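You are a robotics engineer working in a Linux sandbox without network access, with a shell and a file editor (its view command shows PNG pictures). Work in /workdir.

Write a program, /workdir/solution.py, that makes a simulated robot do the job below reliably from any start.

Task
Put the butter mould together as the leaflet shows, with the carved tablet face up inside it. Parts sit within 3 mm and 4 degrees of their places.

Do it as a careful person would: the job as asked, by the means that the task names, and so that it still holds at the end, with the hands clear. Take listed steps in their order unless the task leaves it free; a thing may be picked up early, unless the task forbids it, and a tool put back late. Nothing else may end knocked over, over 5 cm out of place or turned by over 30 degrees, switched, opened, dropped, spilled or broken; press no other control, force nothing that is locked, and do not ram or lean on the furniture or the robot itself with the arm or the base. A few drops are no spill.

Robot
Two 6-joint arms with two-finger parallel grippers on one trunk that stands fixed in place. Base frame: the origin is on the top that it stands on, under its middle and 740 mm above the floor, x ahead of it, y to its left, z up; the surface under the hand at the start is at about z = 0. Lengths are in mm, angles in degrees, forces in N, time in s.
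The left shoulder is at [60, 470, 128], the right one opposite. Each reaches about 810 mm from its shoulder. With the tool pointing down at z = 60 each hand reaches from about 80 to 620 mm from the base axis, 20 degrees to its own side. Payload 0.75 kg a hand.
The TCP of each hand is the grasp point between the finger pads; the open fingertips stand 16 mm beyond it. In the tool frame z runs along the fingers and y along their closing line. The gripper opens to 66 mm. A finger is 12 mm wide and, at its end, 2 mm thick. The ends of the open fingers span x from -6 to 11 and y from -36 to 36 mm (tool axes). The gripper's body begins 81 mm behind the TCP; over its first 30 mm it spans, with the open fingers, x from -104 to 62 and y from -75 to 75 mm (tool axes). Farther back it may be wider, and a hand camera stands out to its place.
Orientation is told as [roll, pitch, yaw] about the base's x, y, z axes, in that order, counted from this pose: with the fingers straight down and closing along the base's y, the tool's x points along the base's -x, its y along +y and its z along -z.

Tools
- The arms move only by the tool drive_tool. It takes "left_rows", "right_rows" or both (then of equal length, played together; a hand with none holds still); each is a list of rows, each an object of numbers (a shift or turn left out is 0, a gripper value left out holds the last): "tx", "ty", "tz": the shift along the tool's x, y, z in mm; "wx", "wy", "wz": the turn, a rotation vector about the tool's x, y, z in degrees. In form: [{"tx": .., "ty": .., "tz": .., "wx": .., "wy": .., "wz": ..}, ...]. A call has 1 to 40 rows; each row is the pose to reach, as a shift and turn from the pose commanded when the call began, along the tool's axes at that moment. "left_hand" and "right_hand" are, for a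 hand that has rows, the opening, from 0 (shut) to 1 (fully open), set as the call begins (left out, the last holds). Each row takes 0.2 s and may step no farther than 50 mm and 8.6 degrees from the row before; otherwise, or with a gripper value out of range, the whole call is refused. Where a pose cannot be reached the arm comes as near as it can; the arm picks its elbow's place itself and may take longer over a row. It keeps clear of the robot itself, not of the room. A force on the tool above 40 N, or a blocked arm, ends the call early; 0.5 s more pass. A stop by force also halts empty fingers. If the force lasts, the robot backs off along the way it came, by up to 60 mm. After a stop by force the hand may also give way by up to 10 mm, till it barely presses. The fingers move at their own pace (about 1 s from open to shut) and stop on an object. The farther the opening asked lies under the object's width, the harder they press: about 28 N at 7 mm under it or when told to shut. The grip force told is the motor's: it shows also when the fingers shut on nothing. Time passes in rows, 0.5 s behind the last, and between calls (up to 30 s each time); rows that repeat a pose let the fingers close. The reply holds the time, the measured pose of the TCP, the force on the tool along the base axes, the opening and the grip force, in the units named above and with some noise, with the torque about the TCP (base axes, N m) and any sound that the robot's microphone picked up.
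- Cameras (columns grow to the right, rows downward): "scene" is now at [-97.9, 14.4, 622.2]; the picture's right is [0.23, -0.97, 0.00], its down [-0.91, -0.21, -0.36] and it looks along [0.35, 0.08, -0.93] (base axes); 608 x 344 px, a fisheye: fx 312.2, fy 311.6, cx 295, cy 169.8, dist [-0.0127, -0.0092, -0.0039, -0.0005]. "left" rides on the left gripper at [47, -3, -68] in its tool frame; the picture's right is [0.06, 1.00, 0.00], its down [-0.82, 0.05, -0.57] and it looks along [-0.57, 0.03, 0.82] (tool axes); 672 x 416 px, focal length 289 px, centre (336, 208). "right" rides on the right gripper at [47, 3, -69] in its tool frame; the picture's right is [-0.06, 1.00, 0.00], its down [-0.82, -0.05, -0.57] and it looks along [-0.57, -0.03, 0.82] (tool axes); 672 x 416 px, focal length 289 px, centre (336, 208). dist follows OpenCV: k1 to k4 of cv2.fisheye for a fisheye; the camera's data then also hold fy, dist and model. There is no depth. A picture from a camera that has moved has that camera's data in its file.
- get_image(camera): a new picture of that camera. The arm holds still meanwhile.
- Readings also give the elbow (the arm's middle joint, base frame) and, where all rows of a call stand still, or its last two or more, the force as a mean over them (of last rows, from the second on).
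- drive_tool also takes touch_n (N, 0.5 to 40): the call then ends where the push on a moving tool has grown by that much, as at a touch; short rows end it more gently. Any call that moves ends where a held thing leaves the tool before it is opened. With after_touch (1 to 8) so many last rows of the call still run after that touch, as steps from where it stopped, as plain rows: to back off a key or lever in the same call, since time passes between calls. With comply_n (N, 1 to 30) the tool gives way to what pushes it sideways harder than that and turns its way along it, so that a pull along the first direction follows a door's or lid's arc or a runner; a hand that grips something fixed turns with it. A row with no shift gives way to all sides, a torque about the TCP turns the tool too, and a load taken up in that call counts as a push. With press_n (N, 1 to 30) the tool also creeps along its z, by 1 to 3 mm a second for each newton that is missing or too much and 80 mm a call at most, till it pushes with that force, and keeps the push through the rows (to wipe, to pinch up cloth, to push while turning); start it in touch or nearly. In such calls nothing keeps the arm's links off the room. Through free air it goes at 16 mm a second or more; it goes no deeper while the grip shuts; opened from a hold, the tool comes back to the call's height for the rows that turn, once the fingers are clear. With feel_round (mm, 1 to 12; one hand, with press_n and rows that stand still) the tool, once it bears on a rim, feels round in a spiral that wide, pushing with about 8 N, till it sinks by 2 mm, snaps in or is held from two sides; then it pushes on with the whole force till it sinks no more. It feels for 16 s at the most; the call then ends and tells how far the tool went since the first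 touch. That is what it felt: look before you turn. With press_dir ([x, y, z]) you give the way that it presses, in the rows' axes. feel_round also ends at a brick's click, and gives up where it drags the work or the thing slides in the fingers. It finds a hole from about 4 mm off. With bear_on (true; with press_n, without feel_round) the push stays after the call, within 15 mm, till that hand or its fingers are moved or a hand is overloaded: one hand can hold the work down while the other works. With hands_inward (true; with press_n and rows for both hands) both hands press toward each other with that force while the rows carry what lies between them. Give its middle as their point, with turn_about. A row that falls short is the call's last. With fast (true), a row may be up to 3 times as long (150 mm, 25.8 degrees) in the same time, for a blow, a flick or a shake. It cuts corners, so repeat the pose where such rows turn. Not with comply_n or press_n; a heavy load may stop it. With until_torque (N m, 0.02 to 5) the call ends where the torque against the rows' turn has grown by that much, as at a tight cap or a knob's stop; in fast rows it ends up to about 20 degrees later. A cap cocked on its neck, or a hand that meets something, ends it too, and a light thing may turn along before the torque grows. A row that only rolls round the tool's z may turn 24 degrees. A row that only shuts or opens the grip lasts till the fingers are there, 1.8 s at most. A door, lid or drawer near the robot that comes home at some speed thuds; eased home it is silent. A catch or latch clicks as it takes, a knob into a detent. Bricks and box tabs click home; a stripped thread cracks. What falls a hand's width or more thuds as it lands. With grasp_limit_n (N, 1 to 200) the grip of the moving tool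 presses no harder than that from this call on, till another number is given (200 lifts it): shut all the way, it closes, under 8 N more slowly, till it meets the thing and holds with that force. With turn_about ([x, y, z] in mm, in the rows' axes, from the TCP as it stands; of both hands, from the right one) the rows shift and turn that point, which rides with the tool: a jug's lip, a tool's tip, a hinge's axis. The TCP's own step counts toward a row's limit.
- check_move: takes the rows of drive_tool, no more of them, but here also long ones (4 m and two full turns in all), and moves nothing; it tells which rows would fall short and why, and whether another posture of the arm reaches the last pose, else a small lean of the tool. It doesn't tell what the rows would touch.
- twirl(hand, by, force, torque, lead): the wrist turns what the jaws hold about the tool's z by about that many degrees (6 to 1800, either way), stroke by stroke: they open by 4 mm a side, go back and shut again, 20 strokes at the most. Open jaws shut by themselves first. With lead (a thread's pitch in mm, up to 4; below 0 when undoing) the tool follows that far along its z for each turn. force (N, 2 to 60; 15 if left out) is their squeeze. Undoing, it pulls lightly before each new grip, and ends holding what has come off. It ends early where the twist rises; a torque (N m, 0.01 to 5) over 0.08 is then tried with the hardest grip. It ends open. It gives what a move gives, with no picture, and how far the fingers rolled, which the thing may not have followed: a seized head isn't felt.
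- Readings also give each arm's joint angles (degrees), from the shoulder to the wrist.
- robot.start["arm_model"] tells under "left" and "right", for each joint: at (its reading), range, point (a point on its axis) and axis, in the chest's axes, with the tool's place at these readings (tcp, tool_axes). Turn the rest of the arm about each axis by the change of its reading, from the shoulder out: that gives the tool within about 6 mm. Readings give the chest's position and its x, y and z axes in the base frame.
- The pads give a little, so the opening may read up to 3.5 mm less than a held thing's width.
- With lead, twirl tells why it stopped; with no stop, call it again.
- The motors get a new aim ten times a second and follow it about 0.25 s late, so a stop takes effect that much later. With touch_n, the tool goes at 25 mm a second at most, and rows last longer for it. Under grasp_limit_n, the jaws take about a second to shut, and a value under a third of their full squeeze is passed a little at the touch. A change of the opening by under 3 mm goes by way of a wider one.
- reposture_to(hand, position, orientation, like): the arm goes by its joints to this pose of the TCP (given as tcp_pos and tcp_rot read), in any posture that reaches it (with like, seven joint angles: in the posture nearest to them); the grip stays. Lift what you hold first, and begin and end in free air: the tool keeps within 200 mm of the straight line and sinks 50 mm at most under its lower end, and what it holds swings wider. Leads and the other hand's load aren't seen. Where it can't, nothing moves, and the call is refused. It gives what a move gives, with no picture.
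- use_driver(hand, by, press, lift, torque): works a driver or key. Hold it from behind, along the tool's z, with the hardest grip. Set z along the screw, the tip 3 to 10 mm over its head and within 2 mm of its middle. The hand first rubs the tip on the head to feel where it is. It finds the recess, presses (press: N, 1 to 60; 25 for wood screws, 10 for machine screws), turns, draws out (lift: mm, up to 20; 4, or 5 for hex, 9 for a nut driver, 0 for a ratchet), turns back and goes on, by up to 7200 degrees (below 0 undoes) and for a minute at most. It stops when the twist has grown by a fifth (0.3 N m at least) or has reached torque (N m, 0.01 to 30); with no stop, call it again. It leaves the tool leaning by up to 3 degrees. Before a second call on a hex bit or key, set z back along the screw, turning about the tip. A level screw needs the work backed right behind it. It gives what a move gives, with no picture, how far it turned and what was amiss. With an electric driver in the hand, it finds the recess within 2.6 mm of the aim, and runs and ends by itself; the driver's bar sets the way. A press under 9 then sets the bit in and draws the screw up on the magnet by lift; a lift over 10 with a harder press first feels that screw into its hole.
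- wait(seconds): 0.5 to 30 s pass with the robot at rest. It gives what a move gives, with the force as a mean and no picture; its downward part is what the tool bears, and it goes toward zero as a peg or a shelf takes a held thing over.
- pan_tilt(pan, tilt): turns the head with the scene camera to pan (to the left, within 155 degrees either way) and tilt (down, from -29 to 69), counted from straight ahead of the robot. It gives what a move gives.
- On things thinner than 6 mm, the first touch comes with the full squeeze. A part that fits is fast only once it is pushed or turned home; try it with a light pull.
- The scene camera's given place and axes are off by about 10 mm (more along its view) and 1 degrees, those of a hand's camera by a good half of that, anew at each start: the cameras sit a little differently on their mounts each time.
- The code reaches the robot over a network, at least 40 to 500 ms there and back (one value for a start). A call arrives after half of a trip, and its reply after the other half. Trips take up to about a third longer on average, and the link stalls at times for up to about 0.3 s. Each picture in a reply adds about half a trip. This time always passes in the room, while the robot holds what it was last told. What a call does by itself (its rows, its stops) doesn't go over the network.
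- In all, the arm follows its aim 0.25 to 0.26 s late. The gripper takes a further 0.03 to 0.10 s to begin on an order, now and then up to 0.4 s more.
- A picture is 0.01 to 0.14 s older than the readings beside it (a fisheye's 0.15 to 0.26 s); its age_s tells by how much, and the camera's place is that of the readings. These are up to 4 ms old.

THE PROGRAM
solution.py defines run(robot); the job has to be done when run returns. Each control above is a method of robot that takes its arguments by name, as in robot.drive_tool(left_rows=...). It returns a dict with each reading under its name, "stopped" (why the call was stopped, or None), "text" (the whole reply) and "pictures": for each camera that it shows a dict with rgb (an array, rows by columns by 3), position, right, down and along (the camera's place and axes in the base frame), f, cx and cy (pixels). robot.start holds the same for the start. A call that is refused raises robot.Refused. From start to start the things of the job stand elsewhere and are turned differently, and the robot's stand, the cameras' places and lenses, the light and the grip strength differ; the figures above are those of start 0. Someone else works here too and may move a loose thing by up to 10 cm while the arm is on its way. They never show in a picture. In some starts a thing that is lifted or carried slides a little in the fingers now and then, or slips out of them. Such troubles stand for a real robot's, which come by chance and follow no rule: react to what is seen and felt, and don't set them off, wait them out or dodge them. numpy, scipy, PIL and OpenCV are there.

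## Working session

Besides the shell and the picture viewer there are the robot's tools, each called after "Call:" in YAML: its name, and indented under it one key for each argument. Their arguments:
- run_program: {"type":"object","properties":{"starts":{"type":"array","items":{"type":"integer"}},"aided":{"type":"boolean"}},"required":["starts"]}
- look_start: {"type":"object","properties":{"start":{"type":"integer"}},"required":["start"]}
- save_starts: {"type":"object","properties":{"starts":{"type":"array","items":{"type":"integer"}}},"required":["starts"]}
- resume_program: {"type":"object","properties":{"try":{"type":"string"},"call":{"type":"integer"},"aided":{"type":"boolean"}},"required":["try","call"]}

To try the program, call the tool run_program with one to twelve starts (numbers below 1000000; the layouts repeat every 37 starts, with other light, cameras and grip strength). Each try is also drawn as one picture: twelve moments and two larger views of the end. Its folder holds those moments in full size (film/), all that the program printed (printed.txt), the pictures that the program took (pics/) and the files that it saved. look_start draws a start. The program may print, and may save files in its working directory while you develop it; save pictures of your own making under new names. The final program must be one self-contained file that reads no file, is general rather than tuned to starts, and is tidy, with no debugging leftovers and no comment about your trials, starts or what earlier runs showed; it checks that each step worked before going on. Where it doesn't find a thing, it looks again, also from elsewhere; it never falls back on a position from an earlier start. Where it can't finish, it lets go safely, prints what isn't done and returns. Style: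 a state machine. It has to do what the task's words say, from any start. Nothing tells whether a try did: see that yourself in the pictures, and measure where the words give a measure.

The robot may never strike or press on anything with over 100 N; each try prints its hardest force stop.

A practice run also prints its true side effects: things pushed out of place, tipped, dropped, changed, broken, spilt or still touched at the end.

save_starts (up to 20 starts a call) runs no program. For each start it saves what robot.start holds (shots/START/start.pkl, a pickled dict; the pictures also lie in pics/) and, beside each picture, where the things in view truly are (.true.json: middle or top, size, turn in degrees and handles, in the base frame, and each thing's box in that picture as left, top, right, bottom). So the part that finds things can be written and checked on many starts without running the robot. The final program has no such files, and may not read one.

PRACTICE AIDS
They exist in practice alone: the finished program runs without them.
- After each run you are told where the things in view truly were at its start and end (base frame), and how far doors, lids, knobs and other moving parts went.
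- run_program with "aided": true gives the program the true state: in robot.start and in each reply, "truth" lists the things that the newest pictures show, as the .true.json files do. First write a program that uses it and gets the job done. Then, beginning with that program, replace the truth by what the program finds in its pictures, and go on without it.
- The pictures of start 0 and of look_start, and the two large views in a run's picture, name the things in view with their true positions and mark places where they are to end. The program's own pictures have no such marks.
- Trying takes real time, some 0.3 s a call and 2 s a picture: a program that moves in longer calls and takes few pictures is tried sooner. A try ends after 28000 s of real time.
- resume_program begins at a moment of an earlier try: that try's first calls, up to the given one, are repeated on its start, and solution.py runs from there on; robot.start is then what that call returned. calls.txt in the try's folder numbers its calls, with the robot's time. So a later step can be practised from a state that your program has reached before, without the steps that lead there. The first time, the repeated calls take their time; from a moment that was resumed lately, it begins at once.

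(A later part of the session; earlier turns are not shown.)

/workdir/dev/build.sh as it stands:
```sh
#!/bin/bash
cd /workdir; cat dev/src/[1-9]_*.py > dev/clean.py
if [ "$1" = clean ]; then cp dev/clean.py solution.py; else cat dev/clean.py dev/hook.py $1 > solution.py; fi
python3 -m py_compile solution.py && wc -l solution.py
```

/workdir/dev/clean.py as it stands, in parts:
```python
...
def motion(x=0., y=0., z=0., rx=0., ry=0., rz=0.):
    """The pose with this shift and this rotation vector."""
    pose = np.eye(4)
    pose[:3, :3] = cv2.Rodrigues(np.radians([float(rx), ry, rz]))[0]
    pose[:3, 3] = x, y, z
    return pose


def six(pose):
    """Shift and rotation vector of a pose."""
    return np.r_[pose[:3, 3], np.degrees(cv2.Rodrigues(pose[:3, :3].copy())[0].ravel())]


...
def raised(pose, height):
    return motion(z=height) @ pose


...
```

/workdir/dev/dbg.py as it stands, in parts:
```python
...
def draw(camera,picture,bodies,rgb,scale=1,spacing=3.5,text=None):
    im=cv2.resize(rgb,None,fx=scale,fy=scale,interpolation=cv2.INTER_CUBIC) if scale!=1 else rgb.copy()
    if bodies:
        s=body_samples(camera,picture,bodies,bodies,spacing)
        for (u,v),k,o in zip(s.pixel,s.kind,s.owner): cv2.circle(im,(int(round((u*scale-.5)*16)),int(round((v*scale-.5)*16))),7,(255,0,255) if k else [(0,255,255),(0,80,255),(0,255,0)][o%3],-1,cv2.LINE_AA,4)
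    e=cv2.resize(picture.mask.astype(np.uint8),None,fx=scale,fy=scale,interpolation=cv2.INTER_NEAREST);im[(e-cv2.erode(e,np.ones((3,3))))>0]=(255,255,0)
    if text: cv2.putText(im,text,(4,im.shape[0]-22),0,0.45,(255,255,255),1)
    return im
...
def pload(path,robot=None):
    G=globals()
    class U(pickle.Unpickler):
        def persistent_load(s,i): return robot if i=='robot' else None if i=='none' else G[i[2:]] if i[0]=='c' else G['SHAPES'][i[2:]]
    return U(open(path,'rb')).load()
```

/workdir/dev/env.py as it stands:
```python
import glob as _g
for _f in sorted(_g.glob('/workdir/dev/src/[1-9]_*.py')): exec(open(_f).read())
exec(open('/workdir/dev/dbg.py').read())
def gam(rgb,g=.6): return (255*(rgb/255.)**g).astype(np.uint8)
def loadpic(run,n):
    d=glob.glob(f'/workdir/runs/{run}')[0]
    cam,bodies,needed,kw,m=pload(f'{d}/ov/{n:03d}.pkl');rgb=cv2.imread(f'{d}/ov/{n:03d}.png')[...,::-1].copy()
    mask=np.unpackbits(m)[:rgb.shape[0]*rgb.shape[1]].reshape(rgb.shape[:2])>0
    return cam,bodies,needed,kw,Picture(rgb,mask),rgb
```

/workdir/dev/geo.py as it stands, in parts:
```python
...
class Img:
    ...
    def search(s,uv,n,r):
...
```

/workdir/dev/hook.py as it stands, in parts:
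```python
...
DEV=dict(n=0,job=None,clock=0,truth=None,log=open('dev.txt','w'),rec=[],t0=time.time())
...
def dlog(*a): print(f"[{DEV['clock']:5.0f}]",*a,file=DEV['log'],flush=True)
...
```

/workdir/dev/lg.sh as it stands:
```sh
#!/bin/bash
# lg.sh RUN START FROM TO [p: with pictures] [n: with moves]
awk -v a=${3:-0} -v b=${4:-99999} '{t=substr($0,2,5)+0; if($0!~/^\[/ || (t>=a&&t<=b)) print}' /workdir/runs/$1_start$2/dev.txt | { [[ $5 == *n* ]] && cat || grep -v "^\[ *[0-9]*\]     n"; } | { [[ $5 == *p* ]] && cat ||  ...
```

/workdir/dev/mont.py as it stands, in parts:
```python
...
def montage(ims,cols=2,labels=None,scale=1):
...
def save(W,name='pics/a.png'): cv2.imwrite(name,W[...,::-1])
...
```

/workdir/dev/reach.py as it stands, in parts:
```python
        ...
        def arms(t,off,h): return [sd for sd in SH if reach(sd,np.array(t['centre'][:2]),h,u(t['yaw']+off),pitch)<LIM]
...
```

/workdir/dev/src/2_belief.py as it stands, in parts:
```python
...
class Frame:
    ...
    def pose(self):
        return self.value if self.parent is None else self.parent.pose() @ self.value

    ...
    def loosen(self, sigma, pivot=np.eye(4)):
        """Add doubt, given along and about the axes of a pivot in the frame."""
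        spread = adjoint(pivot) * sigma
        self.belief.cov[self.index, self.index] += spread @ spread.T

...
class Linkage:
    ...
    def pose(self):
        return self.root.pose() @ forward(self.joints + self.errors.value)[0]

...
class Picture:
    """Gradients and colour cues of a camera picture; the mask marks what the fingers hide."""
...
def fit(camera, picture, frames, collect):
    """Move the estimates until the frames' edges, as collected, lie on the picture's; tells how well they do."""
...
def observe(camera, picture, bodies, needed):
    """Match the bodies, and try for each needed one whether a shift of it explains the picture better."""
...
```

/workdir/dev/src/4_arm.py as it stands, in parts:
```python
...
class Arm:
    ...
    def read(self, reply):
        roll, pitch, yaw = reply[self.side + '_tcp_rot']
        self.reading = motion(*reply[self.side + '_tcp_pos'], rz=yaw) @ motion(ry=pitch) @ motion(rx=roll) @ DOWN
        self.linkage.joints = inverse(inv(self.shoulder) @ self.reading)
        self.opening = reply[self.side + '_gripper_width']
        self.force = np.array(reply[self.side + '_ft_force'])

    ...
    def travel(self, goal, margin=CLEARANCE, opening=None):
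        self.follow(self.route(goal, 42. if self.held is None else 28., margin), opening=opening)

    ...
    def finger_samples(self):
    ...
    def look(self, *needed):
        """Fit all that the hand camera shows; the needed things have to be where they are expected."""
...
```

```bash
cd /workdir; dev/lg.sh 013 6 300 345 p; cat > dev/t.py <<'E'
exec(open('/workdir/dev/env.py').read())
rd=lambda f:cv2.imread('/workdir/runs/'+f)[...,::-1]
import re
n=[int(re.search(r'pic (\d+)',l)[1]) for l in open('/workdir/runs/013_start6/dev.txt') if '  pic ' in l and 305<float(l[1:6])<355]
print(n)
save(montage([rd('013_start3/pics/019_right.png'),rd('013_start3/pics/022_right.png'),rd('013_start3/ov/006.jpg')]+[rd(f'013_start6/ov/{i:03d}.jpg') for i in n[1:6]],2))
E
python3 dev/t.py
```

```text
[ 305] CARRY call 146 left end w 9.1
[ 309] pic 41 call 148 (1.2s) *base:194/0.95 ramm:157/0.90 tabl:63/0.94 side:337/0.94 side:225/0.44 *end:88/0.93 [-2.8 0.1 1.2 0.2 2.3 0. ] [-0. -0.3 -0. 0.1 0. 0.1]
[ 309] in hand [-1. 0. -1.9 0.2 -2.1 -0. ] errors [-0.5 0.1 0.1 1.4 1.6 1.9]
[ 309] INSERT call 148 left end w 9.1
[ 315] pic 42 call 150 (1.3s) *base:296/0.89 ramm:83/0.78 tabl:66/0.89 side:428/0.83 side:225/0.36 *end:88/0.97 [ 0. 0.1 0.1 0.1 -0. -0. ] [-0. 0.3 0. -0. 0. 0. ]
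[ 324] pic 43 call 154 (2.2s) *base:242/0.96 ramm:91/0.81 tabl:64/0.94 side:444/0.94 side:220/0.37 *end:93/0.92 [ 0.2 0.2 -0.2 0.2 -1. 0.4] [-0.1 -0.2 -0.3 0.1 -0. -0. ]
[ 324] ENTER end True [-1.3 -0.3 44.7 1.6 -1.7 0.5] hand [-1.6 0.1 -1.9 0.5 -1.1 -0.4] [-1 -1]
[ 332] RELEASE call 156 left end w 9.1
[ 338] CHECK call 160 left end w 35.9
[ 340] pic 44 call 162 (0.4s) base:361/0.94 ramm:97/0.96 tabl:29/0.93 clam:95/0.93 side:303/0.98 side:143/0.90 *end:65/0.97 [-0.8 0. 2.3 0. 0.4 0.7]
[ 340] RECOVER call 162 left end w 66.3 Trouble('the end is not seated: [-0.29 -0.04 2.82 0.1 0.36 0.7 ]') 
[ 340] RETREAT call 162 left end w 66.3
[ 343] SURVEY call 163
[41, 42, 43, 44, 47]
```

View /workdir/pics/a.png

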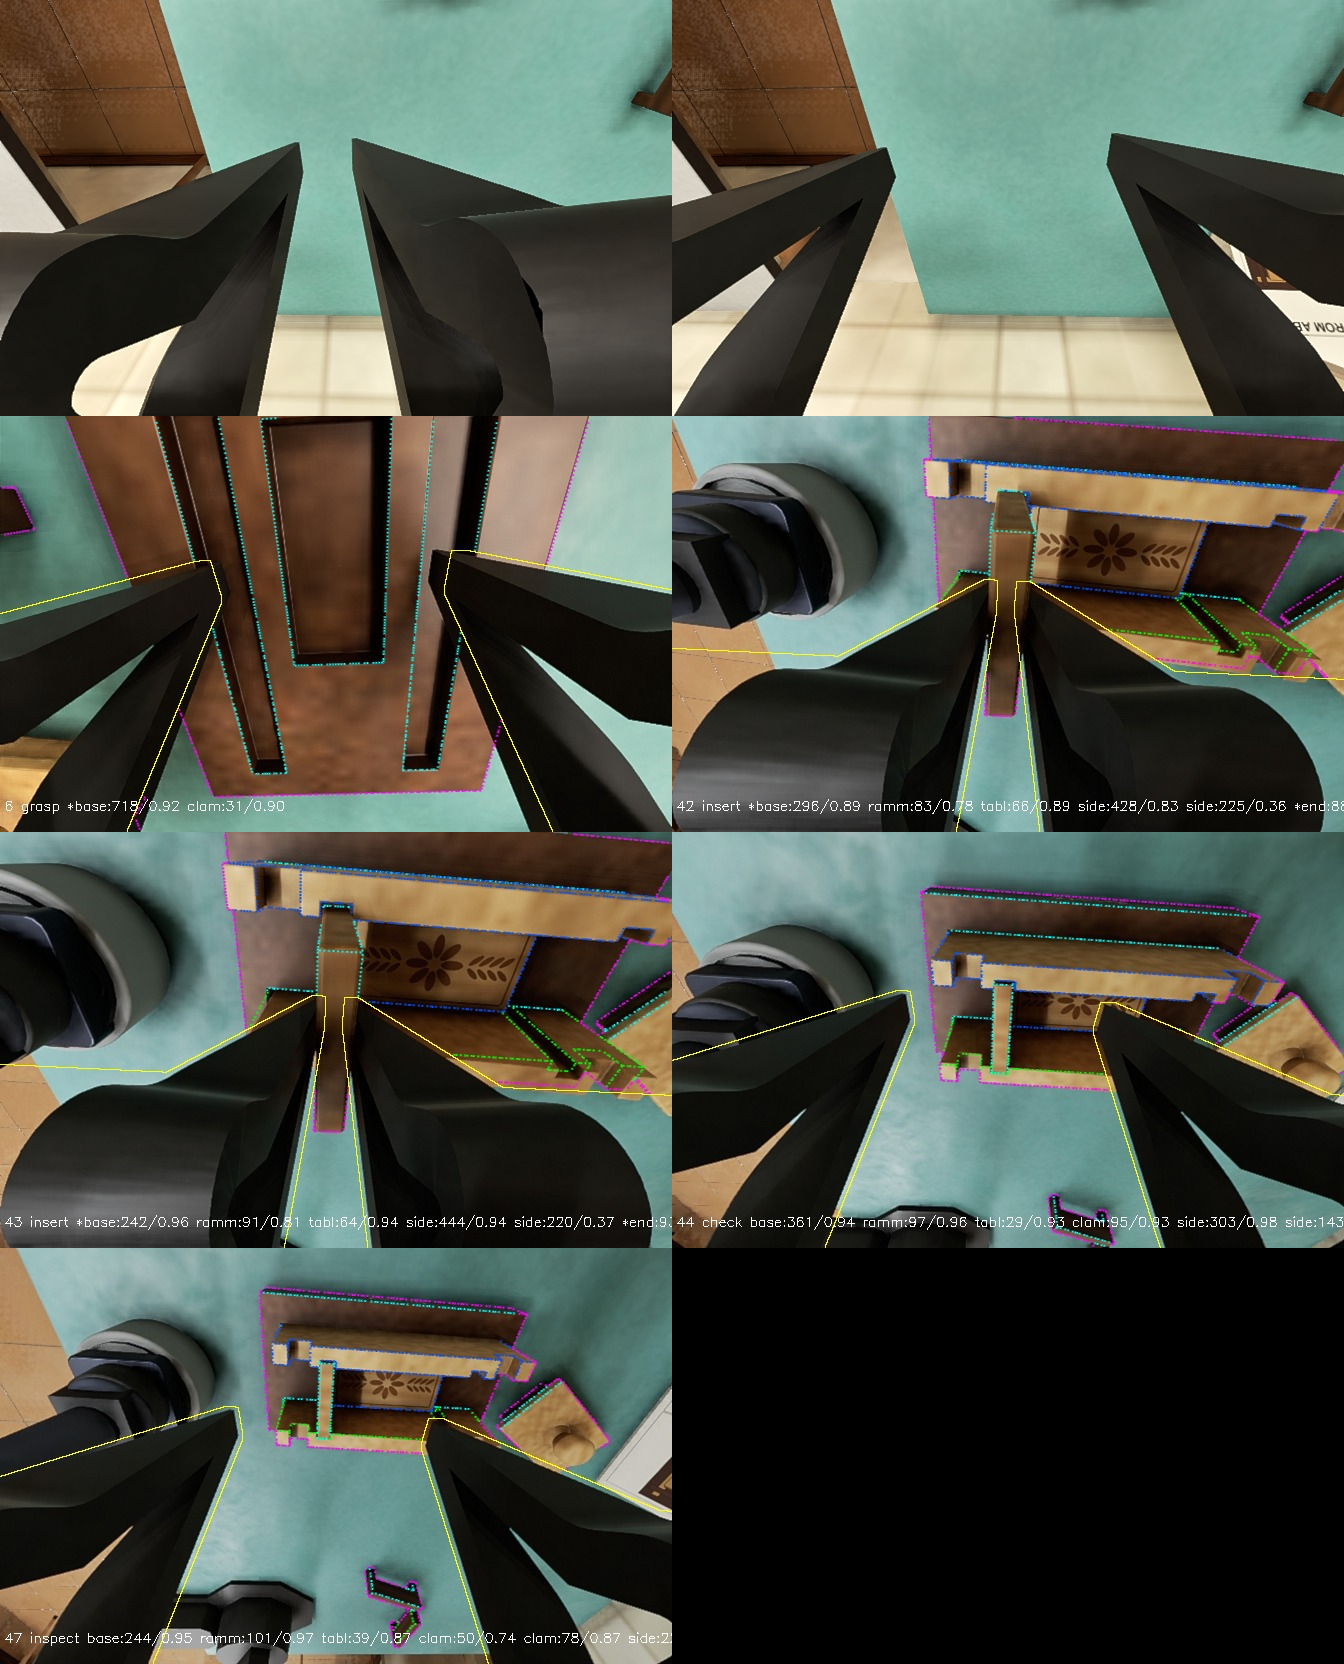

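```bash
cd /workdir; dev/lg.sh 013 6 150 285 p | grep -v "plan\|RELEASE\|CHOOSE\|HEAD\|SURVEY"; cat > dev/t.py <<'E'
exec(open('/workdir/dev/env.py').read())
ims=[]
for n in (41,44):
    cam,bodies,needed,kw,pic,rgb=loadpic('013_start6',n)
    observe(cam,pic,bodies,needed)
    for b in bodies:
        if b.kind in('side','tablet'):print(n,b.kind,six(b.value).round(1),np.sqrt(np.diag(b.belief.cov)[b.index]))
    ims.append(draw(cam,pic,bodies,gam(rgb,.7),scale=3,spacing=7)[:850,600:])
save(montage(ims,1))
E
python3 dev/t.py
```

```text
[ 157] CARRY call 80 left side w 13.4
[ 161] pic 21 call 82 (1.1s) *base:194/0.99 sh:264/0.88 tabl:82/0.96 *side:226/0.80 side:117/0.85 [ 0.3 -0.3 0.1 -0.3 -0.2 0.1] [-0.8 -0.2 -2.2 -0.1 -0.3 0.1]
[ 161] in hand [-0.6 -0. 0.1 0.3 -0.1 -0.1] errors [-0. 0.6 -0.8 1.5 2. 2.4]
[ 161] INSERT call 82 left side w 13.4
[ 166] pic 22 call 84 (0.5s) *base:222/0.98 sh:262/0.89 tabl:111/0.95 *side:227/0.80 side:99/0.92 [-0.3 0. 0.1 0. 0.1 -0. ] [-0.1 -0.1 -0.6 0.1 -0.1 -0. ]
[ 173] pic 23 call 88 (0.6s) *base:225/0.99 sh:254/0.89 tabl:113/0.98 *side:228/0.83 side:80/0.94 [-0.2 -0. 0. -0. 0. -0. ] [-0.1 -0.3 0. 0. -0. 0. ]
[ 183] pic 24 call 92 (0.9s) *base:239/0.99 sh:145/0.95 tabl:128/0.95 *side:225/0.87 [ 0.2 0. -0.1 0.1 0.1 -0.2] [ 1.9 -2.9 0.4 0.1 -0. -0.4]
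[ 183] ENTER side True [-0.2 -0.4 0. -0.8 -0.1 0.1] hand [-0.6 -0. -0.1 0.2 0.2 0. ] [-1 1]
[ 192] CHECK call 97 left side w 40.5
[ 194] pic 25 call 99 (0.4s) base:388/0.97 sh:244/0.83 tabl:88/0.99 *side:198/0.97 [ 0.4 -1.1 -0.8 0.2 -0.2 -0.1]
[ 194] seated [-0.2 0.3 -0.3 0.1 -0.2 -0. ]
[ 202] INSPECT call 102 left side w 66.1
[ 208] pic 28 call 104 (0.5s) base:176/0.72 sh:401/0.99 eh:189/0.99 side:127/0.89 *side:173/0.99 end:55/0.89 end:106/0.89 [ 1.4 -0.5 1. -0. 0. -0. ]
[ 208] GRASP call 104 left side w 66.1
[ 215] pic 29 call 107 (0.5s) base:58/0.24 sh:301/0.98 eh:78/0.99 *side:264/0.98 [-0.1 -0.7 1. 0. -0.2 -0. ]
[ 224] CARRY call 111 left side w 13.4
[ 230] pic 30 call 113 (1.6s) *base:79/0.91 sh:121/0.98 ramm:38/0.95 tabl:82/0.94 side:206/0.92 *side:213/0.90 [ 1. 0. -0. -0.1 -1.1 -0. ] [ 0.3 0.4 -0.6 0.1 0.1 0.1]
[ 230] in hand [ 0.5 0.1 1.1 0.1 -0.9 0. ] errors [-0.4 0.2 -0. 1.5 1.6 2. ]
[ 230] INSERT call 113 left side w 13.4
[ 235] pic 31 call 115 (0.7s) *base:95/0.95 sh:12/0.92 ramm:63/0.90 tabl:103/0.96 side:220/0.95 *side:209/0.90 [-0.1 -0. 0.2 -0. 0.1 0. ] [-0.2 -0.1 -0.1 0. -0.1 0.1]
[ 242] pic 32 call 118 (0.5s) *base:94/1.00 sh:16/0.88 ramm:64/0.92 tabl:94/0.84 side:220/0.95 *side:209/0.90 [-0. -0.1 0. -0.1 0. 0. ] [ 0.3 0.1 -0.2 0. -0. 0. ]
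[ 248] pic 33 call 121 (1.3s) *base:97/0.96 sh:20/0.90 ramm:61/0.90 tabl:96/0.80 side:221/0.93 *side:209/0.91 [-0. -0.1 0. -0.1 0. 0. ] [-0. 0. 0.1 0. -0. 0. ]
[ 258] pic 34 call 125 (1.9s) *base:100/0.98 sh:12/1.00 ramm:61/0.72 tabl:116/0.79 side:233/0.96 *side:199/0.90 [ 2.2 0.1 1.8 0.1 -2.9 0.1] [0.1 0.6 0.3 0. 0.1 0.1]
[ 258] ENTER side True [ 3.8 0.1 4.6 -1.2 -3.1 -0.1] hand [ 1.1 0. 0.3 0.1 -3.7 -0.1] [1 1]
[ 270] CHECK call 131 left side w 40.6
[ 272] pic 35 call 133 (1.1s) base:203/0.96 sh:176/0.99 ramm:122/0.84 tabl:87/0.98 side:248/0.93 *side:199/0.91 [-0.3 -0.8 -0.2 0.4 0.6 -0.1]
[ 272] seated [-0.2 0.2 1.4 0.5 0.5 -0. ]
[ 278] INSPECT call 135 left end w 66.1
[ 284] pic 38 call 137 (1.1s) base:111/0.66 sh:361/0.85 eh:158/1.00 ramm:117/0.91 side:80/0.91 side:112/0.53 *end:69/0.99 end:38/0.97 [ 1.2 1.6 -1.1 1.1 -0.9 0.4]
[ 284] GRASP call 137 left end w 66.1
41 tablet [ 0.8  0.1 20.8  0.5 -0.6  0. ] [0.16 0.18 0.16 0.57 0.16 0.17]
41 side [  0.5  33.5  19.   -0.1  -0.  179.9] [0.15 0.17 0.13 0.17 0.09 0.08]
41 side [  0.3 -33.9  21.4  -0.3   0.5  -0. ] [0.26 0.25 0.28 0.25 0.21 0.1 ]
44 tablet [ 0.9  0.5 20.6  0.5 -0.6  0.2] [0.28 0.25 0.18 0.7  0.18 0.23]
44 side [   0.9   33.4   19.2    0.4   -0.2 -180. ] [0.2  0.23 0.14 0.24 0.12 0.11]
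44 side [  0.9 -33.4  20.8   0.8  -0.2  -0.4] [0.24 0.32 0.23 0.35 0.17 0.18]
```

View /workdir/pics/a.png

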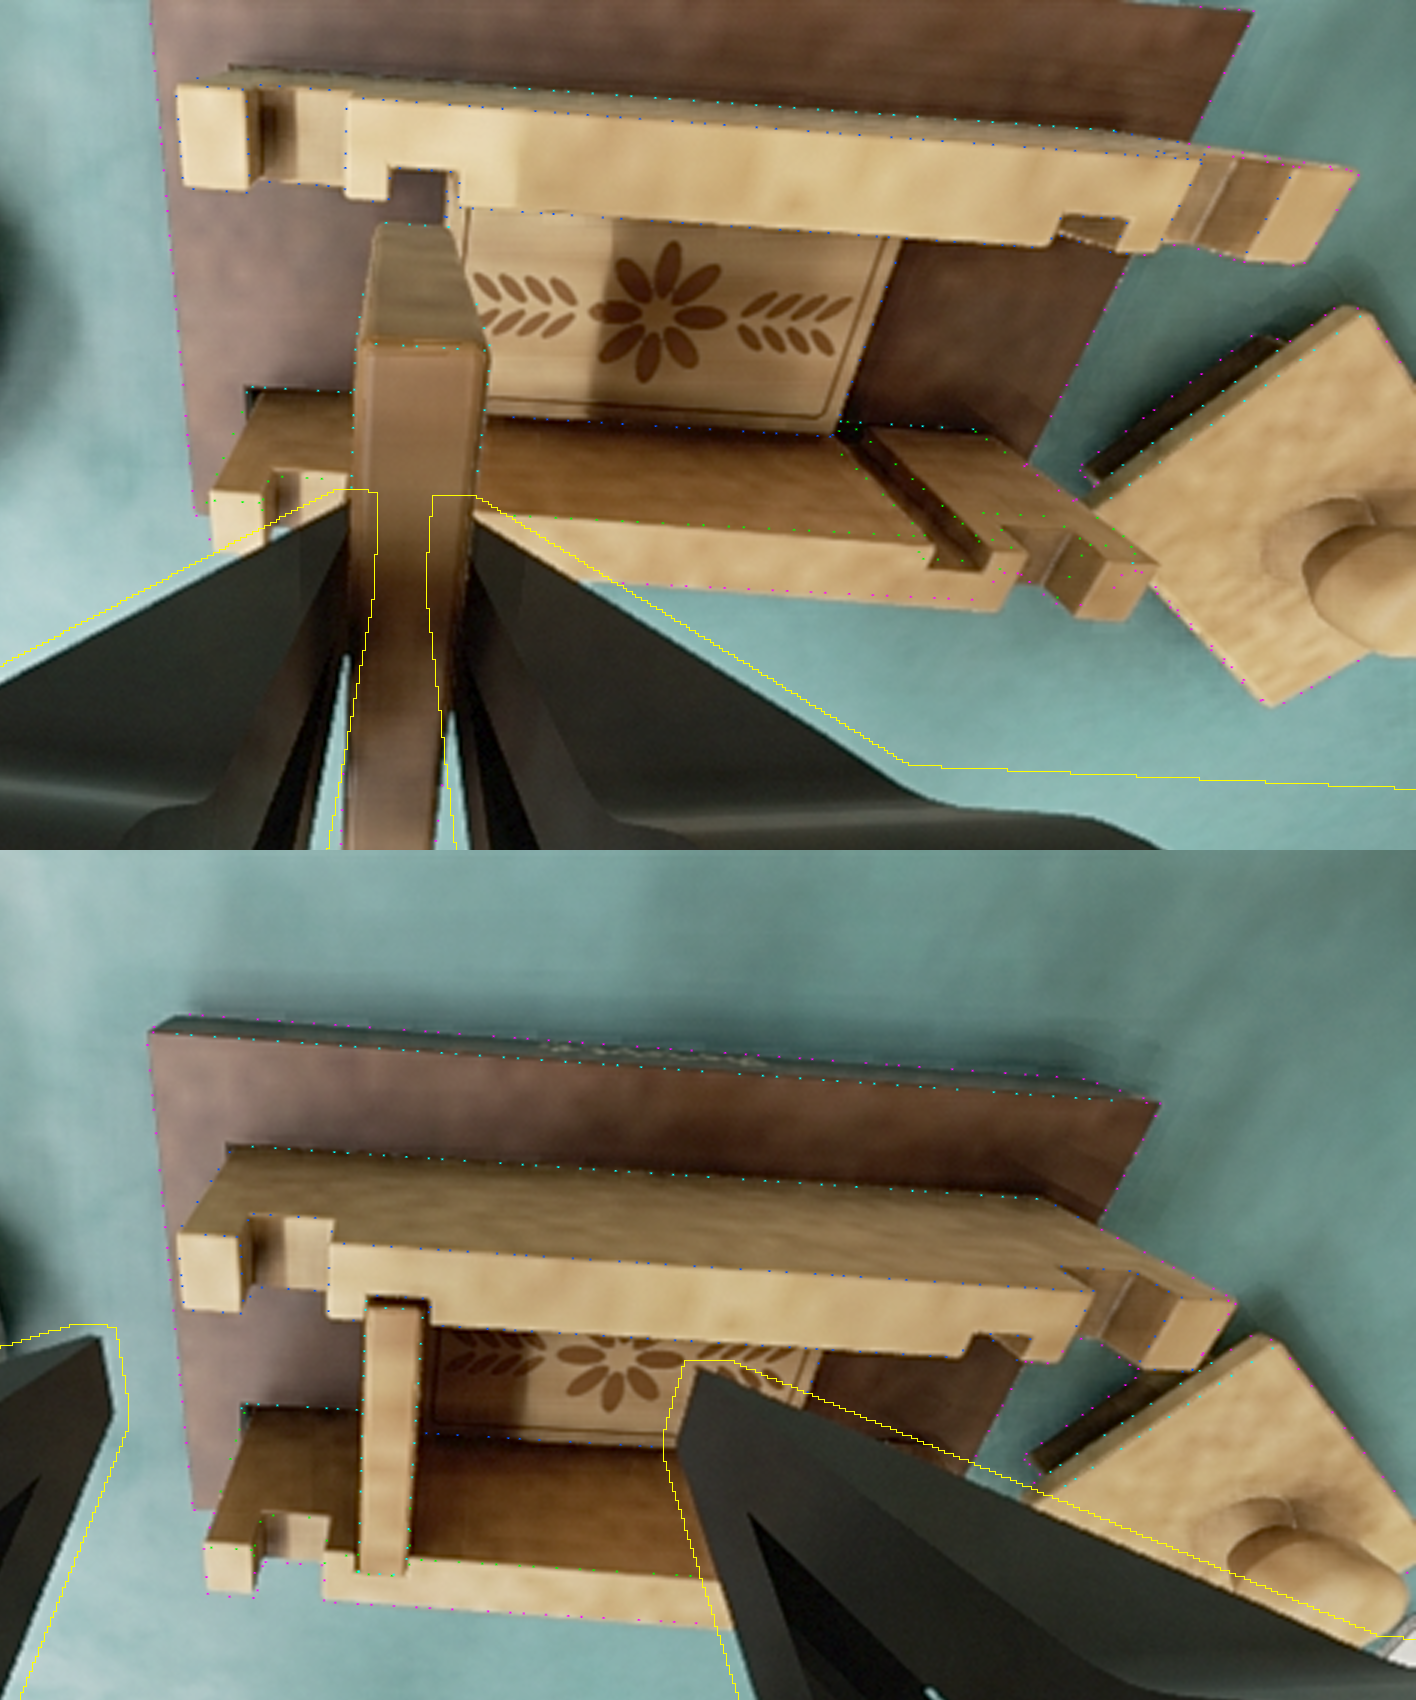

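```bash
cd /workdir; dev/lg.sh 013 6 245 270 n; ls runs/013_start6/st | sort -n | tr '\n' ' ' | cut -c1-900; cat > dev/x1.py <<'E'
RESUME='013_start6/st/148_insert.pkl'
def tprint(job):
    for t in DEV['truth']:
        if t['name'] in('butter mould base','grooved side','carved tablet','end board'):dlog(t['name'],t['centre'],t['yaw'],t['tilt'],t['foot_top_z'])
def experiment(job):
    _,arm,part,grasp,parent,_=job.plan
    job.robot.get_image(camera='scene');tprint(job)
    arm.travel(raised(arm.pose()@motion(x=30),20))
    for b in job.placed:b.loosen((1,1,2,4,1,1))
    arm.look(part,parent);tprint(job)
    for b in job.placed:dlog(b.kind,six(b.value).round(1))
E
dev/build.sh dev/x1.py
```

```text
[ 248] n14 miss [-2.2 -1.9 27.9 -6. 0.9 -0. ] F [ 1. -3. -2.] dq [-0.02 0.17 0.02 -0.07 -0.17 -0.02] w 13.4
[ 252] n8 miss [-1.4 -3.6 9.7 -6.4 0.9 -0.4] F [-0. -0. 2.] dq [-0.12 0.18 0.24 0.08 -0.11 -0.49] w 13.4
[ 255] n11 miss [ 0.1 0.1 7.4 -6.6 1. -1. ] F [-1. -7. 1.] dq [ 0.47 0.03 0.31 0.22 0.11 -0.58] w 13.4
[ 258] n12 miss [ 1.8 0.5 3.2 -1.2 -0. -0.2] F [-2. 4. -1.] dq [ 0.04 0.16 0.47 -0.24 -0.51 0.02] w 13.4
[ 258] ENTER side True [ 3.8 0.1 4.6 -1.2 -3.1 -0.1] hand [ 1.1 0. 0.3 0.1 -3.7 -0.1] [1 1]
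[ 262] n3 miss [ 1.1 -0.6 2.8 -0.4 -0. -0. ] F [-1. 4. 2.] dq [-0.15 0.53 0.31 0.1 -0.44 -0.11] w 13.4
[ 264] n6 miss [ 0.9 -1.5 2.5 -0.9 0.3 -0.1] F [ 1. 2. 17.] dq [-0.32 0.81 0.22 0.54 -0.34 -0.51] w 13.5
[ 264] RELEASE call 127 left side w 13.5
[ 270] CHECK call 131 left side w 40.6
4_prepare.pkl 19_survey.pkl 20_choose.pkl 20_inspect.pkl 22_grasp.pkl 30_carry.pkl 32_insert.pkl 33_release.pkl 37_check.pkl 39_survey.pkl 41_choose.pkl 41_inspect.pkl 43_grasp.pkl 50_carry.pkl 52_insert.pkl 62_release.pkl 66_check.pkl 68_survey.pkl 70_choose.pkl 70_inspect.pkl 72_grasp.pkl 80_carry.pkl 82_insert.pkl 93_release.pkl 97_check.pkl 99_survey.pkl 102_choose.pkl 102_inspect.pkl 104_grasp.pkl 111_carry.pkl 113_insert.pkl 127_release.pkl 131_check.pkl 133_survey.pkl 135_choose.pkl 135_inspect.pkl 137_grasp.pkl 146_carry.pkl 148_insert.pkl 156_release.pkl 160_check.pkl 162_retreat.pkl 163_survey.pkl 165_choose.pkl 165_inspect.pkl 167_grasp.pkl 174_carry.pkl 176_insert.pkl 190_release.pkl 194_check.pkl 196_retreat.pkl 197_survey.pkl 199_choose.pkl 199_inspect.pkl 201_grasp.pkl 210_carry.pkl 212_insert.pkl 221_release.pkl 225_check.pkl 227_retreat.pkl 228_survey.pkl 230_choose.pkl 
1607 solution.py
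```

Call:
resume_program:
  try: "013_start6"
  call: 148
  aided: true

```text
start 6: the program ran to its end; ended at 307 s after 3 calls; force stops 0; side effects: bm end1 is still touched; picture: runs/014_start6/film.png
truly, at the start (base frame, mm): butter mould base middle [221.0, -11.0, 14.0], turned -115.0 degrees; carved tablet middle [189.0, -218.0, 9.0], turned 2.0 degrees; grooved side middle [188.0, 310.0, 38.0], turned -101.0 degrees; end board middle [426.0, 347.0, 34.0], turned -99.0 degrees; wooden clamp middle [297.0, -351.0, 23.0], turned 63.0 degrees; grooved side middle [243.0, 298.0, 38.0], turned -101.0 degrees; end board middle [411.0, 252.0, 34.0], turned -99.0 degrees; wooden clamp middle [345.0, -480.0, 23.0], turned -10.0 degrees; butter rammer middle [410.0, -31.0, 32.0], turned 145.0 degrees; end holder middle [418.0, 300.0, 8.0], turned -99.0 degrees; side holder middle [216.0, 304.0, 8.0], turned -101.0 degrees; leaflet middle [618.0, 101.0, 133.0], turned -89.0 degrees
truly, at the end (base frame, mm): butter mould base middle [213.0, 20.0, 14.0], turned -180.0 degrees; carved tablet middle [214.0, 21.0, 30.0], turned 0.0 degrees; grooved side middle [215.0, -13.0, 55.0], turned 0.0 degrees; wooden clamp middle [297.0, -351.0, 23.0], turned 63.0 degrees; grooved side middle [213.0, 53.0, 51.0], turned -180.0 degrees; end board middle [158.0, 49.0, 160.0], turned -90.0 degrees; wooden clamp middle [345.0, -480.0, 23.0], turned -10.0 degrees; butter rammer middle [410.0, -31.0, 32.0], turned 145.0 degrees; side holder middle [215.0, 305.0, 8.0], turned -101.0 degrees; end holder middle [416.0, 300.0, 8.0], turned -100.0 degrees
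cpu 3 real 367
```

```bash
cd /workdir; dev/lg.sh 014 6 0 9999 p; grep -c . runs/013_start*/dev.txt; grep -h "ENTER" runs/013_start[0245]/dev.txt | sed 's/  */ /g' | cut -c1-120 | sort -k3,3 -s | awk '{$1="";print}'
```

```text
[ 0] butter mould base [213.0, 20.0, 14.0] -180.0 0 [0.0, 27.0]
[ 0] carved tablet [214.0, 21.0, 30.0] 0.0 0 [21.0, 39.0]
[ 0] grooved side [215.0, -13.0, 55.0] 0.0 3 [19.0, 91.0]
[ 0] grooved side [213.0, 53.0, 51.0] -180.0 0 [19.0, 83.0]
[ 0] end board [157.0, 21.0, 143.0] -90.0 2 [114.0, 173.0]
[ 307] pic 1 call 151 (2.1s) *base:345/0.77 ramm:170/0.93 tabl:43/1.00 side:247/0.96 side:155/0.95 *end:88/0.97 [ 0.4 -0.5 -1.8 -0.5 -0.8 -0. ] [ 0.6 -0.4 -0.1 0. -0. -0. ]
[ 307] butter mould base [213.0, 20.0, 14.0] -180.0 0 [0.0, 27.0]
[ 307] carved tablet [214.0, 21.0, 30.0] 0.0 0 [21.0, 39.0]
[ 307] grooved side [215.0, -13.0, 55.0] 0.0 3 [19.0, 91.0]
[ 307] grooved side [213.0, 53.0, 51.0] -180.0 0 [19.0, 83.0]
[ 307] end board [158.0, 49.0, 160.0] -90.0 2 [131.0, 189.0]
[ 307] tablet [ 1. 0.4 20.5 0.1 -0.4 0.4]
[ 307] side [ 0.2 33.3 18.9 0.7 -0.2 -179.8]
[ 307] side [ 3.3 -33.6 23.8 -0.6 -1.9 -0.1]
runs/013_start0/dev.txt:275
runs/013_start2/dev.txt:314
runs/013_start3/dev.txt:96
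runs/013_start4/dev.txt:276
runs/013_start5/dev.txt:264
runs/013_start6/dev.txt:457
 118] ENTER tablet True [-1.2 -0.3 0.5 -0.5 -0.1 -0.4] hand [-2.1 -0. -0.2 0.2 1.5 -0.2] [-1 1]
 186] ENTER side True [ 0.1 -0.7 0.7 -0.9 0.2 -0.1] hand [ 0.8 -0.1 0.6 1.2 -0.2 -0.4] [1 1]
 249] ENTER side True [ 0.5 0.4 0.1 -1.2 -0.2 -0.1] hand [0.1 0.1 2.9 0.1 1.9 0.1] [-1 1]
 310] ENTER end False [ 3.3 -2.2 54.9 0.5 0.1 0.1] hand [ 0.8 0.1 5.4 -0.1 0.1 -0.2] [ 1 -1]
 331] ENTER end True [ 1.6 -0.9 45.6 1.1 0.2 0.4] hand [ 0.7 0. 5.5 -0.1 0.1 -0.4] [ 1 -1]
 413] ENTER end True [ 1.2 -0.4 53.4 1.1 -0.4 0. ] hand [-0.4 0.1 -0.1 0.2 -3.9 -0.2] [ 1 -1]
 483] ENTER clamp True [ 0.3 -0.2 3.1 1.4 -0.9 0.2] hand [-0.7 -0.2 3.5 -0.4 0.7 -0.5] [-1 -1]
 552] ENTER clamp True [ 1.1 -0.3 3.2 0.9 0.5 0.2] hand [-1.1 0. 6. 0.4 3.3 -0.3] [ 1 -1]
 609] ENTER rammer True [ 0.1 0.6 12.6 0.2 1. -0.4] hand [-0.6 -0. -1.1 0.5 0.2 0.1] [ 1 -1]
 113] ENTER tablet False [-3.9 2.3 5.8 0.2 0.3 1. ] hand [-0.9 0.1 -1.9 0.3 -0.3 0.1] [-1 1]
 130] ENTER tablet False [-5.1 3.2 7. 0.1 2.3 0.7] hand [-0.4 0.1 -2. 0.5 -2.2 -0.1] [-1 1]
 142] ENTER tablet True [-1.5 0.1 2.2 -0.4 2.1 0.5] hand [ 0.3 0.2 -2.2 0.7 -4.4 -0.1] [-1 1]
 193] ENTER side True [-0.2 -0.6 -0. -1. -0.1 -0.1] hand [ 0.3 -0.1 0.3 0.2 -0.1 0.2] [-1 1]
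 251] ENTER side True [ 1.5 0. 3.5 -1. -2.7 -0.4] hand [ 0. 0. 2. -0.1 -1.5 -0.1] [1 1]
 300] ENTER end True [-0.1 -1. 45.6 1.5 0.2 -0.2] hand [ 0.9 -0.1 3.5 -0.1 1.2 0.1] [-1 -1]
 361] ENTER end False [-2. -3.6 55.5 0.5 0.3 -0.2] hand [-0.9 -0. 0.5 0. 0.3 -0.1] [-1 -1]
 374] ENTER end False [-2.1 -1.1 54.2 0.9 -2.4 -0.2] hand [-0.8 0. -0.4 0.3 2.3 -0. ] [-1 -1]
 395] ENTER end True [-0.5 -0.3 46. 1.6 -1.5 0.1] hand [-1.3 0.2 0.6 0.5 0.9 -0.1] [-1 -1]
 454] ENTER clamp True [-0.6 0.4 1.6 1.4 2.1 0.3] hand [-2.4 -0.1 3. -0.1 4.9 -0.1] [ 1 -1]
 506] ENTER clamp False [ 0.4 1.6 9.6 -1. 1.6 -0.4] hand [-1.4 -0.1 2.2 -0.1 1.6 0.3] [1 1]
 526] ENTER clamp False [ 2.4 1.8 10.9 -0.9 -1.3 -0. ] hand [-1. -0. 2.9 0.2 1.4 0.3] [1 1]
 542] ENTER clamp True [ 1.3 -0. 1.6 -1. -1.7 0.2] hand [-1. 0. 3.1 0.3 -0.3 0.3] [1 1]
 600] ENTER rammer True [-1. 0.4 8.3 -0.1 0.4 0. ] hand [ 1.3 0. -3.4 -0.4 -5.2 -0.3] [1 1]
 120] ENTER tablet True [-0. -0.1 1.8 -1.1 1.5 -0. ] hand [ 0.5 0. 1. 0.2 -1.5 -0.2] [-1 1]
 188] ENTER side True [ 0.9 0.3 1. -1.3 0.2 0. ] hand [-1. 0. 0.1 0.1 -0.1 -0.3] [1 1]
 276] ENTER side True [-0.7 0.4 1.3 -1.5 -0.2 -0. ] hand [ 0.2 0. 1.1 -0.1 0.1 0.1] [-1 1]
 337] ENTER end True [-3.5 -0.2 45.3 1.8 -0.5 0.4] hand [-0.1 0.1 -0.3 -0. 0.4 0.4] [-1 -1]
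 474] ENTER end True [ 0.6 -0. 45.3 1.6 1.5 -0.1] hand [-1.6 -0.1 3.3 -0.1 -0.6 0.1] [ 1 -1]
 537] ENTER clamp True [ 1.4 0.2 4.5 -1.5 -6.2 0.3] hand [ 0.2 -0. -0.7 0.1 -6.3 -0.1] [1 1]
 610] ENTER clamp True [ 1.7 -0.5 2.7 0.4 -3.7 -0.5] hand [ 1.6 0.1 0. 0.3 -4.1 -0.1] [ 1 -1]
 677] ENTER rammer True [-0.6 -0.1 5.2 2.6 -1.2 0.2] hand [ 0.6 1. -2.5 1. -2.8 0.2] [-1 -1]
 124] ENTER tablet True [-0.5 0.4 0.5 0.6 -0.2 -0.2] hand [ 0.2 -0.1 -0.4 -0.1 -0.3 -0.2] [-1 -1]
 195] ENTER side True [ 1.3 -0.2 -0.8 -0.9 -0.4 0.1] hand [-0. 0.2 1. 0.4 -0.1 -0.1] [-1 1]
 260] ENTER side True [ 4.1 0.3 4.4 -0.8 -2.1 0.3] hand [ 0.2 0.3 2.3 0.3 -2.5 -0. ] [1 1]
 327] ENTER end True [-1.9 -0.5 46. 1.4 -0. -0.1] hand [-1. 0.1 1.2 0.1 -0.1 0.1] [-1 -1]
 400] ENTER end True [ 0.1 0.2 48.8 1.5 -0.9 0.1] hand [ 0.1 0.1 -0.1 -0.1 -1.1 0.1] [-1 -1]
 467] ENTER clamp False [ 6.3 0.2 13.5 1.1 -5.7 0.2] hand [ 0.3 0.2 -2.3 0.5 -4.1 0.1] [ 1 -1]
 492] ENTER clamp True [ 3.6 0. 6.3 0.7 -5.8 -0.3] hand [ 2. 0.1 -0.8 0.9 -10.7 0.2] [ 1 -1]
 557] ENTER clamp True [-0. 0.4 2.2 -1.2 1. -0.4] hand [ 0.2 0.2 -1.5 0.4 -0.2 0.1] [-1 1]
 620] ENTER rammer True [-0.5 -0.7 7.6 0.9 -0.8 0. ] hand [ 1.9 0.3 -2.1 0.4 -2. 0.6] [-1 -1]
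```

```bash
cd /workdir; cat dev/fing.py | head -40; cat > dev/t.py <<'E'
exec(open('/workdir/dev/env.py').read())
ims=[]
for st in (3,):
    job=pload(f'/workdir/runs/013_start{st}/st/4_prepare.pkl')
    arm=job.arms[1]
    for f,w in(('019',16),('022',66)):
        rgb=cv2.imread(f'/workdir/runs/013_start{st}/pics/{f}_right.png')[...,::-1].copy()
        print([l[:200] for l in open(f'/workdir/runs/013_start{st}/calls.txt')][14:19])
        arm.opening=w
        s=fit(arm.camera,Picture(rgb),[arm.tool],arm.finger_samples);print(s,six(arm.camera.value))
        im=cv2.resize(gam(rgb),None,fx=2,fy=2)
        for u,v in arm.finger_samples().pixel:cv2.circle(im,(int(u*2),int(v*2)),1,(255,0,255),-1)
        ims.append(im)
save(montage(ims,1))
E
python3 dev/t.py; python3 -c "
import pickle
for r in pickle.load(open('/workdir/runs/013_start3/rec.pkl','rb'))[:14]:print(r['side'],r['width'],r['clock'])"
```

```text
exec(open('/workdir/dev/geo.py').read())
def X0(side):
    s=1 if side=='left' else -1
    R=np.c_[[.06*s,.9982,0],[-.817,.049*s,-.5745],[-.5735,.034*s,.8185]];u,_,v=np.linalg.svd(R)
    return T_(u@v,[47,-3*s,-68.6])
data=[];cams=[]
for st in (2,9):
    L=pickle.load(open(f'runs/006_start{st}/log.pkl','rb'))
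    for l in L[:8]:
        key=(st,l['side'])
        if key not in cams:cams.append(key)
        data.append((cams.index(key),l['read'][l['side']+'_gripper_width'],l['pic']['rgb']))
for st in range(0,37):
    S=pickle.load(open(f'shots/{st}/start.pkl','rb'))
    for sd in('left','right'):
        if st in(2,9):continue
        cams.append((st,sd));data.append((len(cams)-1,S[sd+'_gripper_width'],S['pictures'][sd]['rgb']))
print([d[1] for d in data[:20]], S['pictures']['left']['f'])
p0=np.array([6,16,-5,16,-12,0,2,12,26.])
def segs(p,w):
    xa,za,xb,zb,xc,yc,yd,xe,ye=p;out=[]
    for s in(1,-1):
        f=lambda x,y,z:np.array([x,s*(y+w/2),z])
        A,B,C,D,E=f(xa,0,za),f(xb,0,zb),f(xc,yc,-40),f(xa,yd,za),f(xe,ye,-30)
        out+=[(A,B,6,s),(B,C,25,s),(E,D,25,s)]
    return out
def pts(p,c,side,w):
    T=inv(X0(side)@exp6(c[:6]));P=[];Q=[]
    for a,b,n,s in segs(p,w):
        t=np.linspace(.12,.92,n)[:,None];P.append(a+(b-a)*t);Q.append(a+(b-a)*(t+.01*s))
    u=proj(xf(T,np.concatenate(P)),f=288.9*(1+c[6]/100));d=proj(xf(T,np.concatenate(Q)),f=288.9*(1+c[6]/100))-u
    d/=np.linalg.norm(d,axis=1)[:,None];return u,d[:,::-1]*[-1,1]
G=[cv2.GaussianBlur(d[2].astype(np.float32).mean(2),(0,0),.7) for d in data]
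def find(g,u,n,r):
    t=np.arange(-r-4,r+4.01,.5);Q=(u[:,None]-.5+t[None,:,None]*n[:,None]).astype(np.float32)
    v=cv2.remap(g,Q,None,cv2.INTER_LINEAR);d=v[:,2:]-v[:,:-2]
    sc=d[:,5:-5]/(8+v[:,:-12]);j=sc.argmax(1)+5;i=np.arange(len(u))
    for _ in range(2): j=np.clip(j+(d[i,j+1]>d[i,j])*1-(d[i,j-1]>d[i,j])*1,1,d.shape[1]-2)
    a,b,c=d[i,j-1],d[i,j],d[i,j+1];off=t[j+1]+.25*np.clip((a-c)/np.minimum(a-2*b+c,-1e-6),-2,2)
    ok=(b>8)&(u[:,0]>r+5)&(u[:,0]<667-r)&(u[:,1]<410-r)
['15 23.0 s drive_tool\n', '16 23.2 s get_image\n', '17 25.3 s drive_tool\n', '18 26.2 s drive_tool\n', '19 26.5 s get_image\n']
{<__main__.Frame object at 0x7f0d69309040>: Sight(count=np.int64(136), share=np.float64(0.8529411764705882))} [ 36.49   2.96 -54.63 -26.89 -28.14  89.33]
['15 23.0 s drive_tool\n', '16 23.2 s get_image\n', '17 25.3 s drive_tool\n', '18 26.2 s drive_tool\n', '19 26.5 s get_image\n']
{<__main__.Frame object at 0x7f0d69309040>: Sight(count=np.int64(136), share=np.float64(0.19117647058823528))} [ 36.42   3.   -54.58 -26.85 -28.14  89.38]
left 66.2 11.0
left 15.6 12.7
left 15.6 13.7
left 66.2 16.0
left 66.2 17.0
right 65.8 20.3
right 15.5 22.1
right 15.5 23.0
right 65.8 25.3
right 65.8 26.2
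right 65.8 33.0
right 61.5 36.4
right 61.5 40.0
right 61.5 45.1
```

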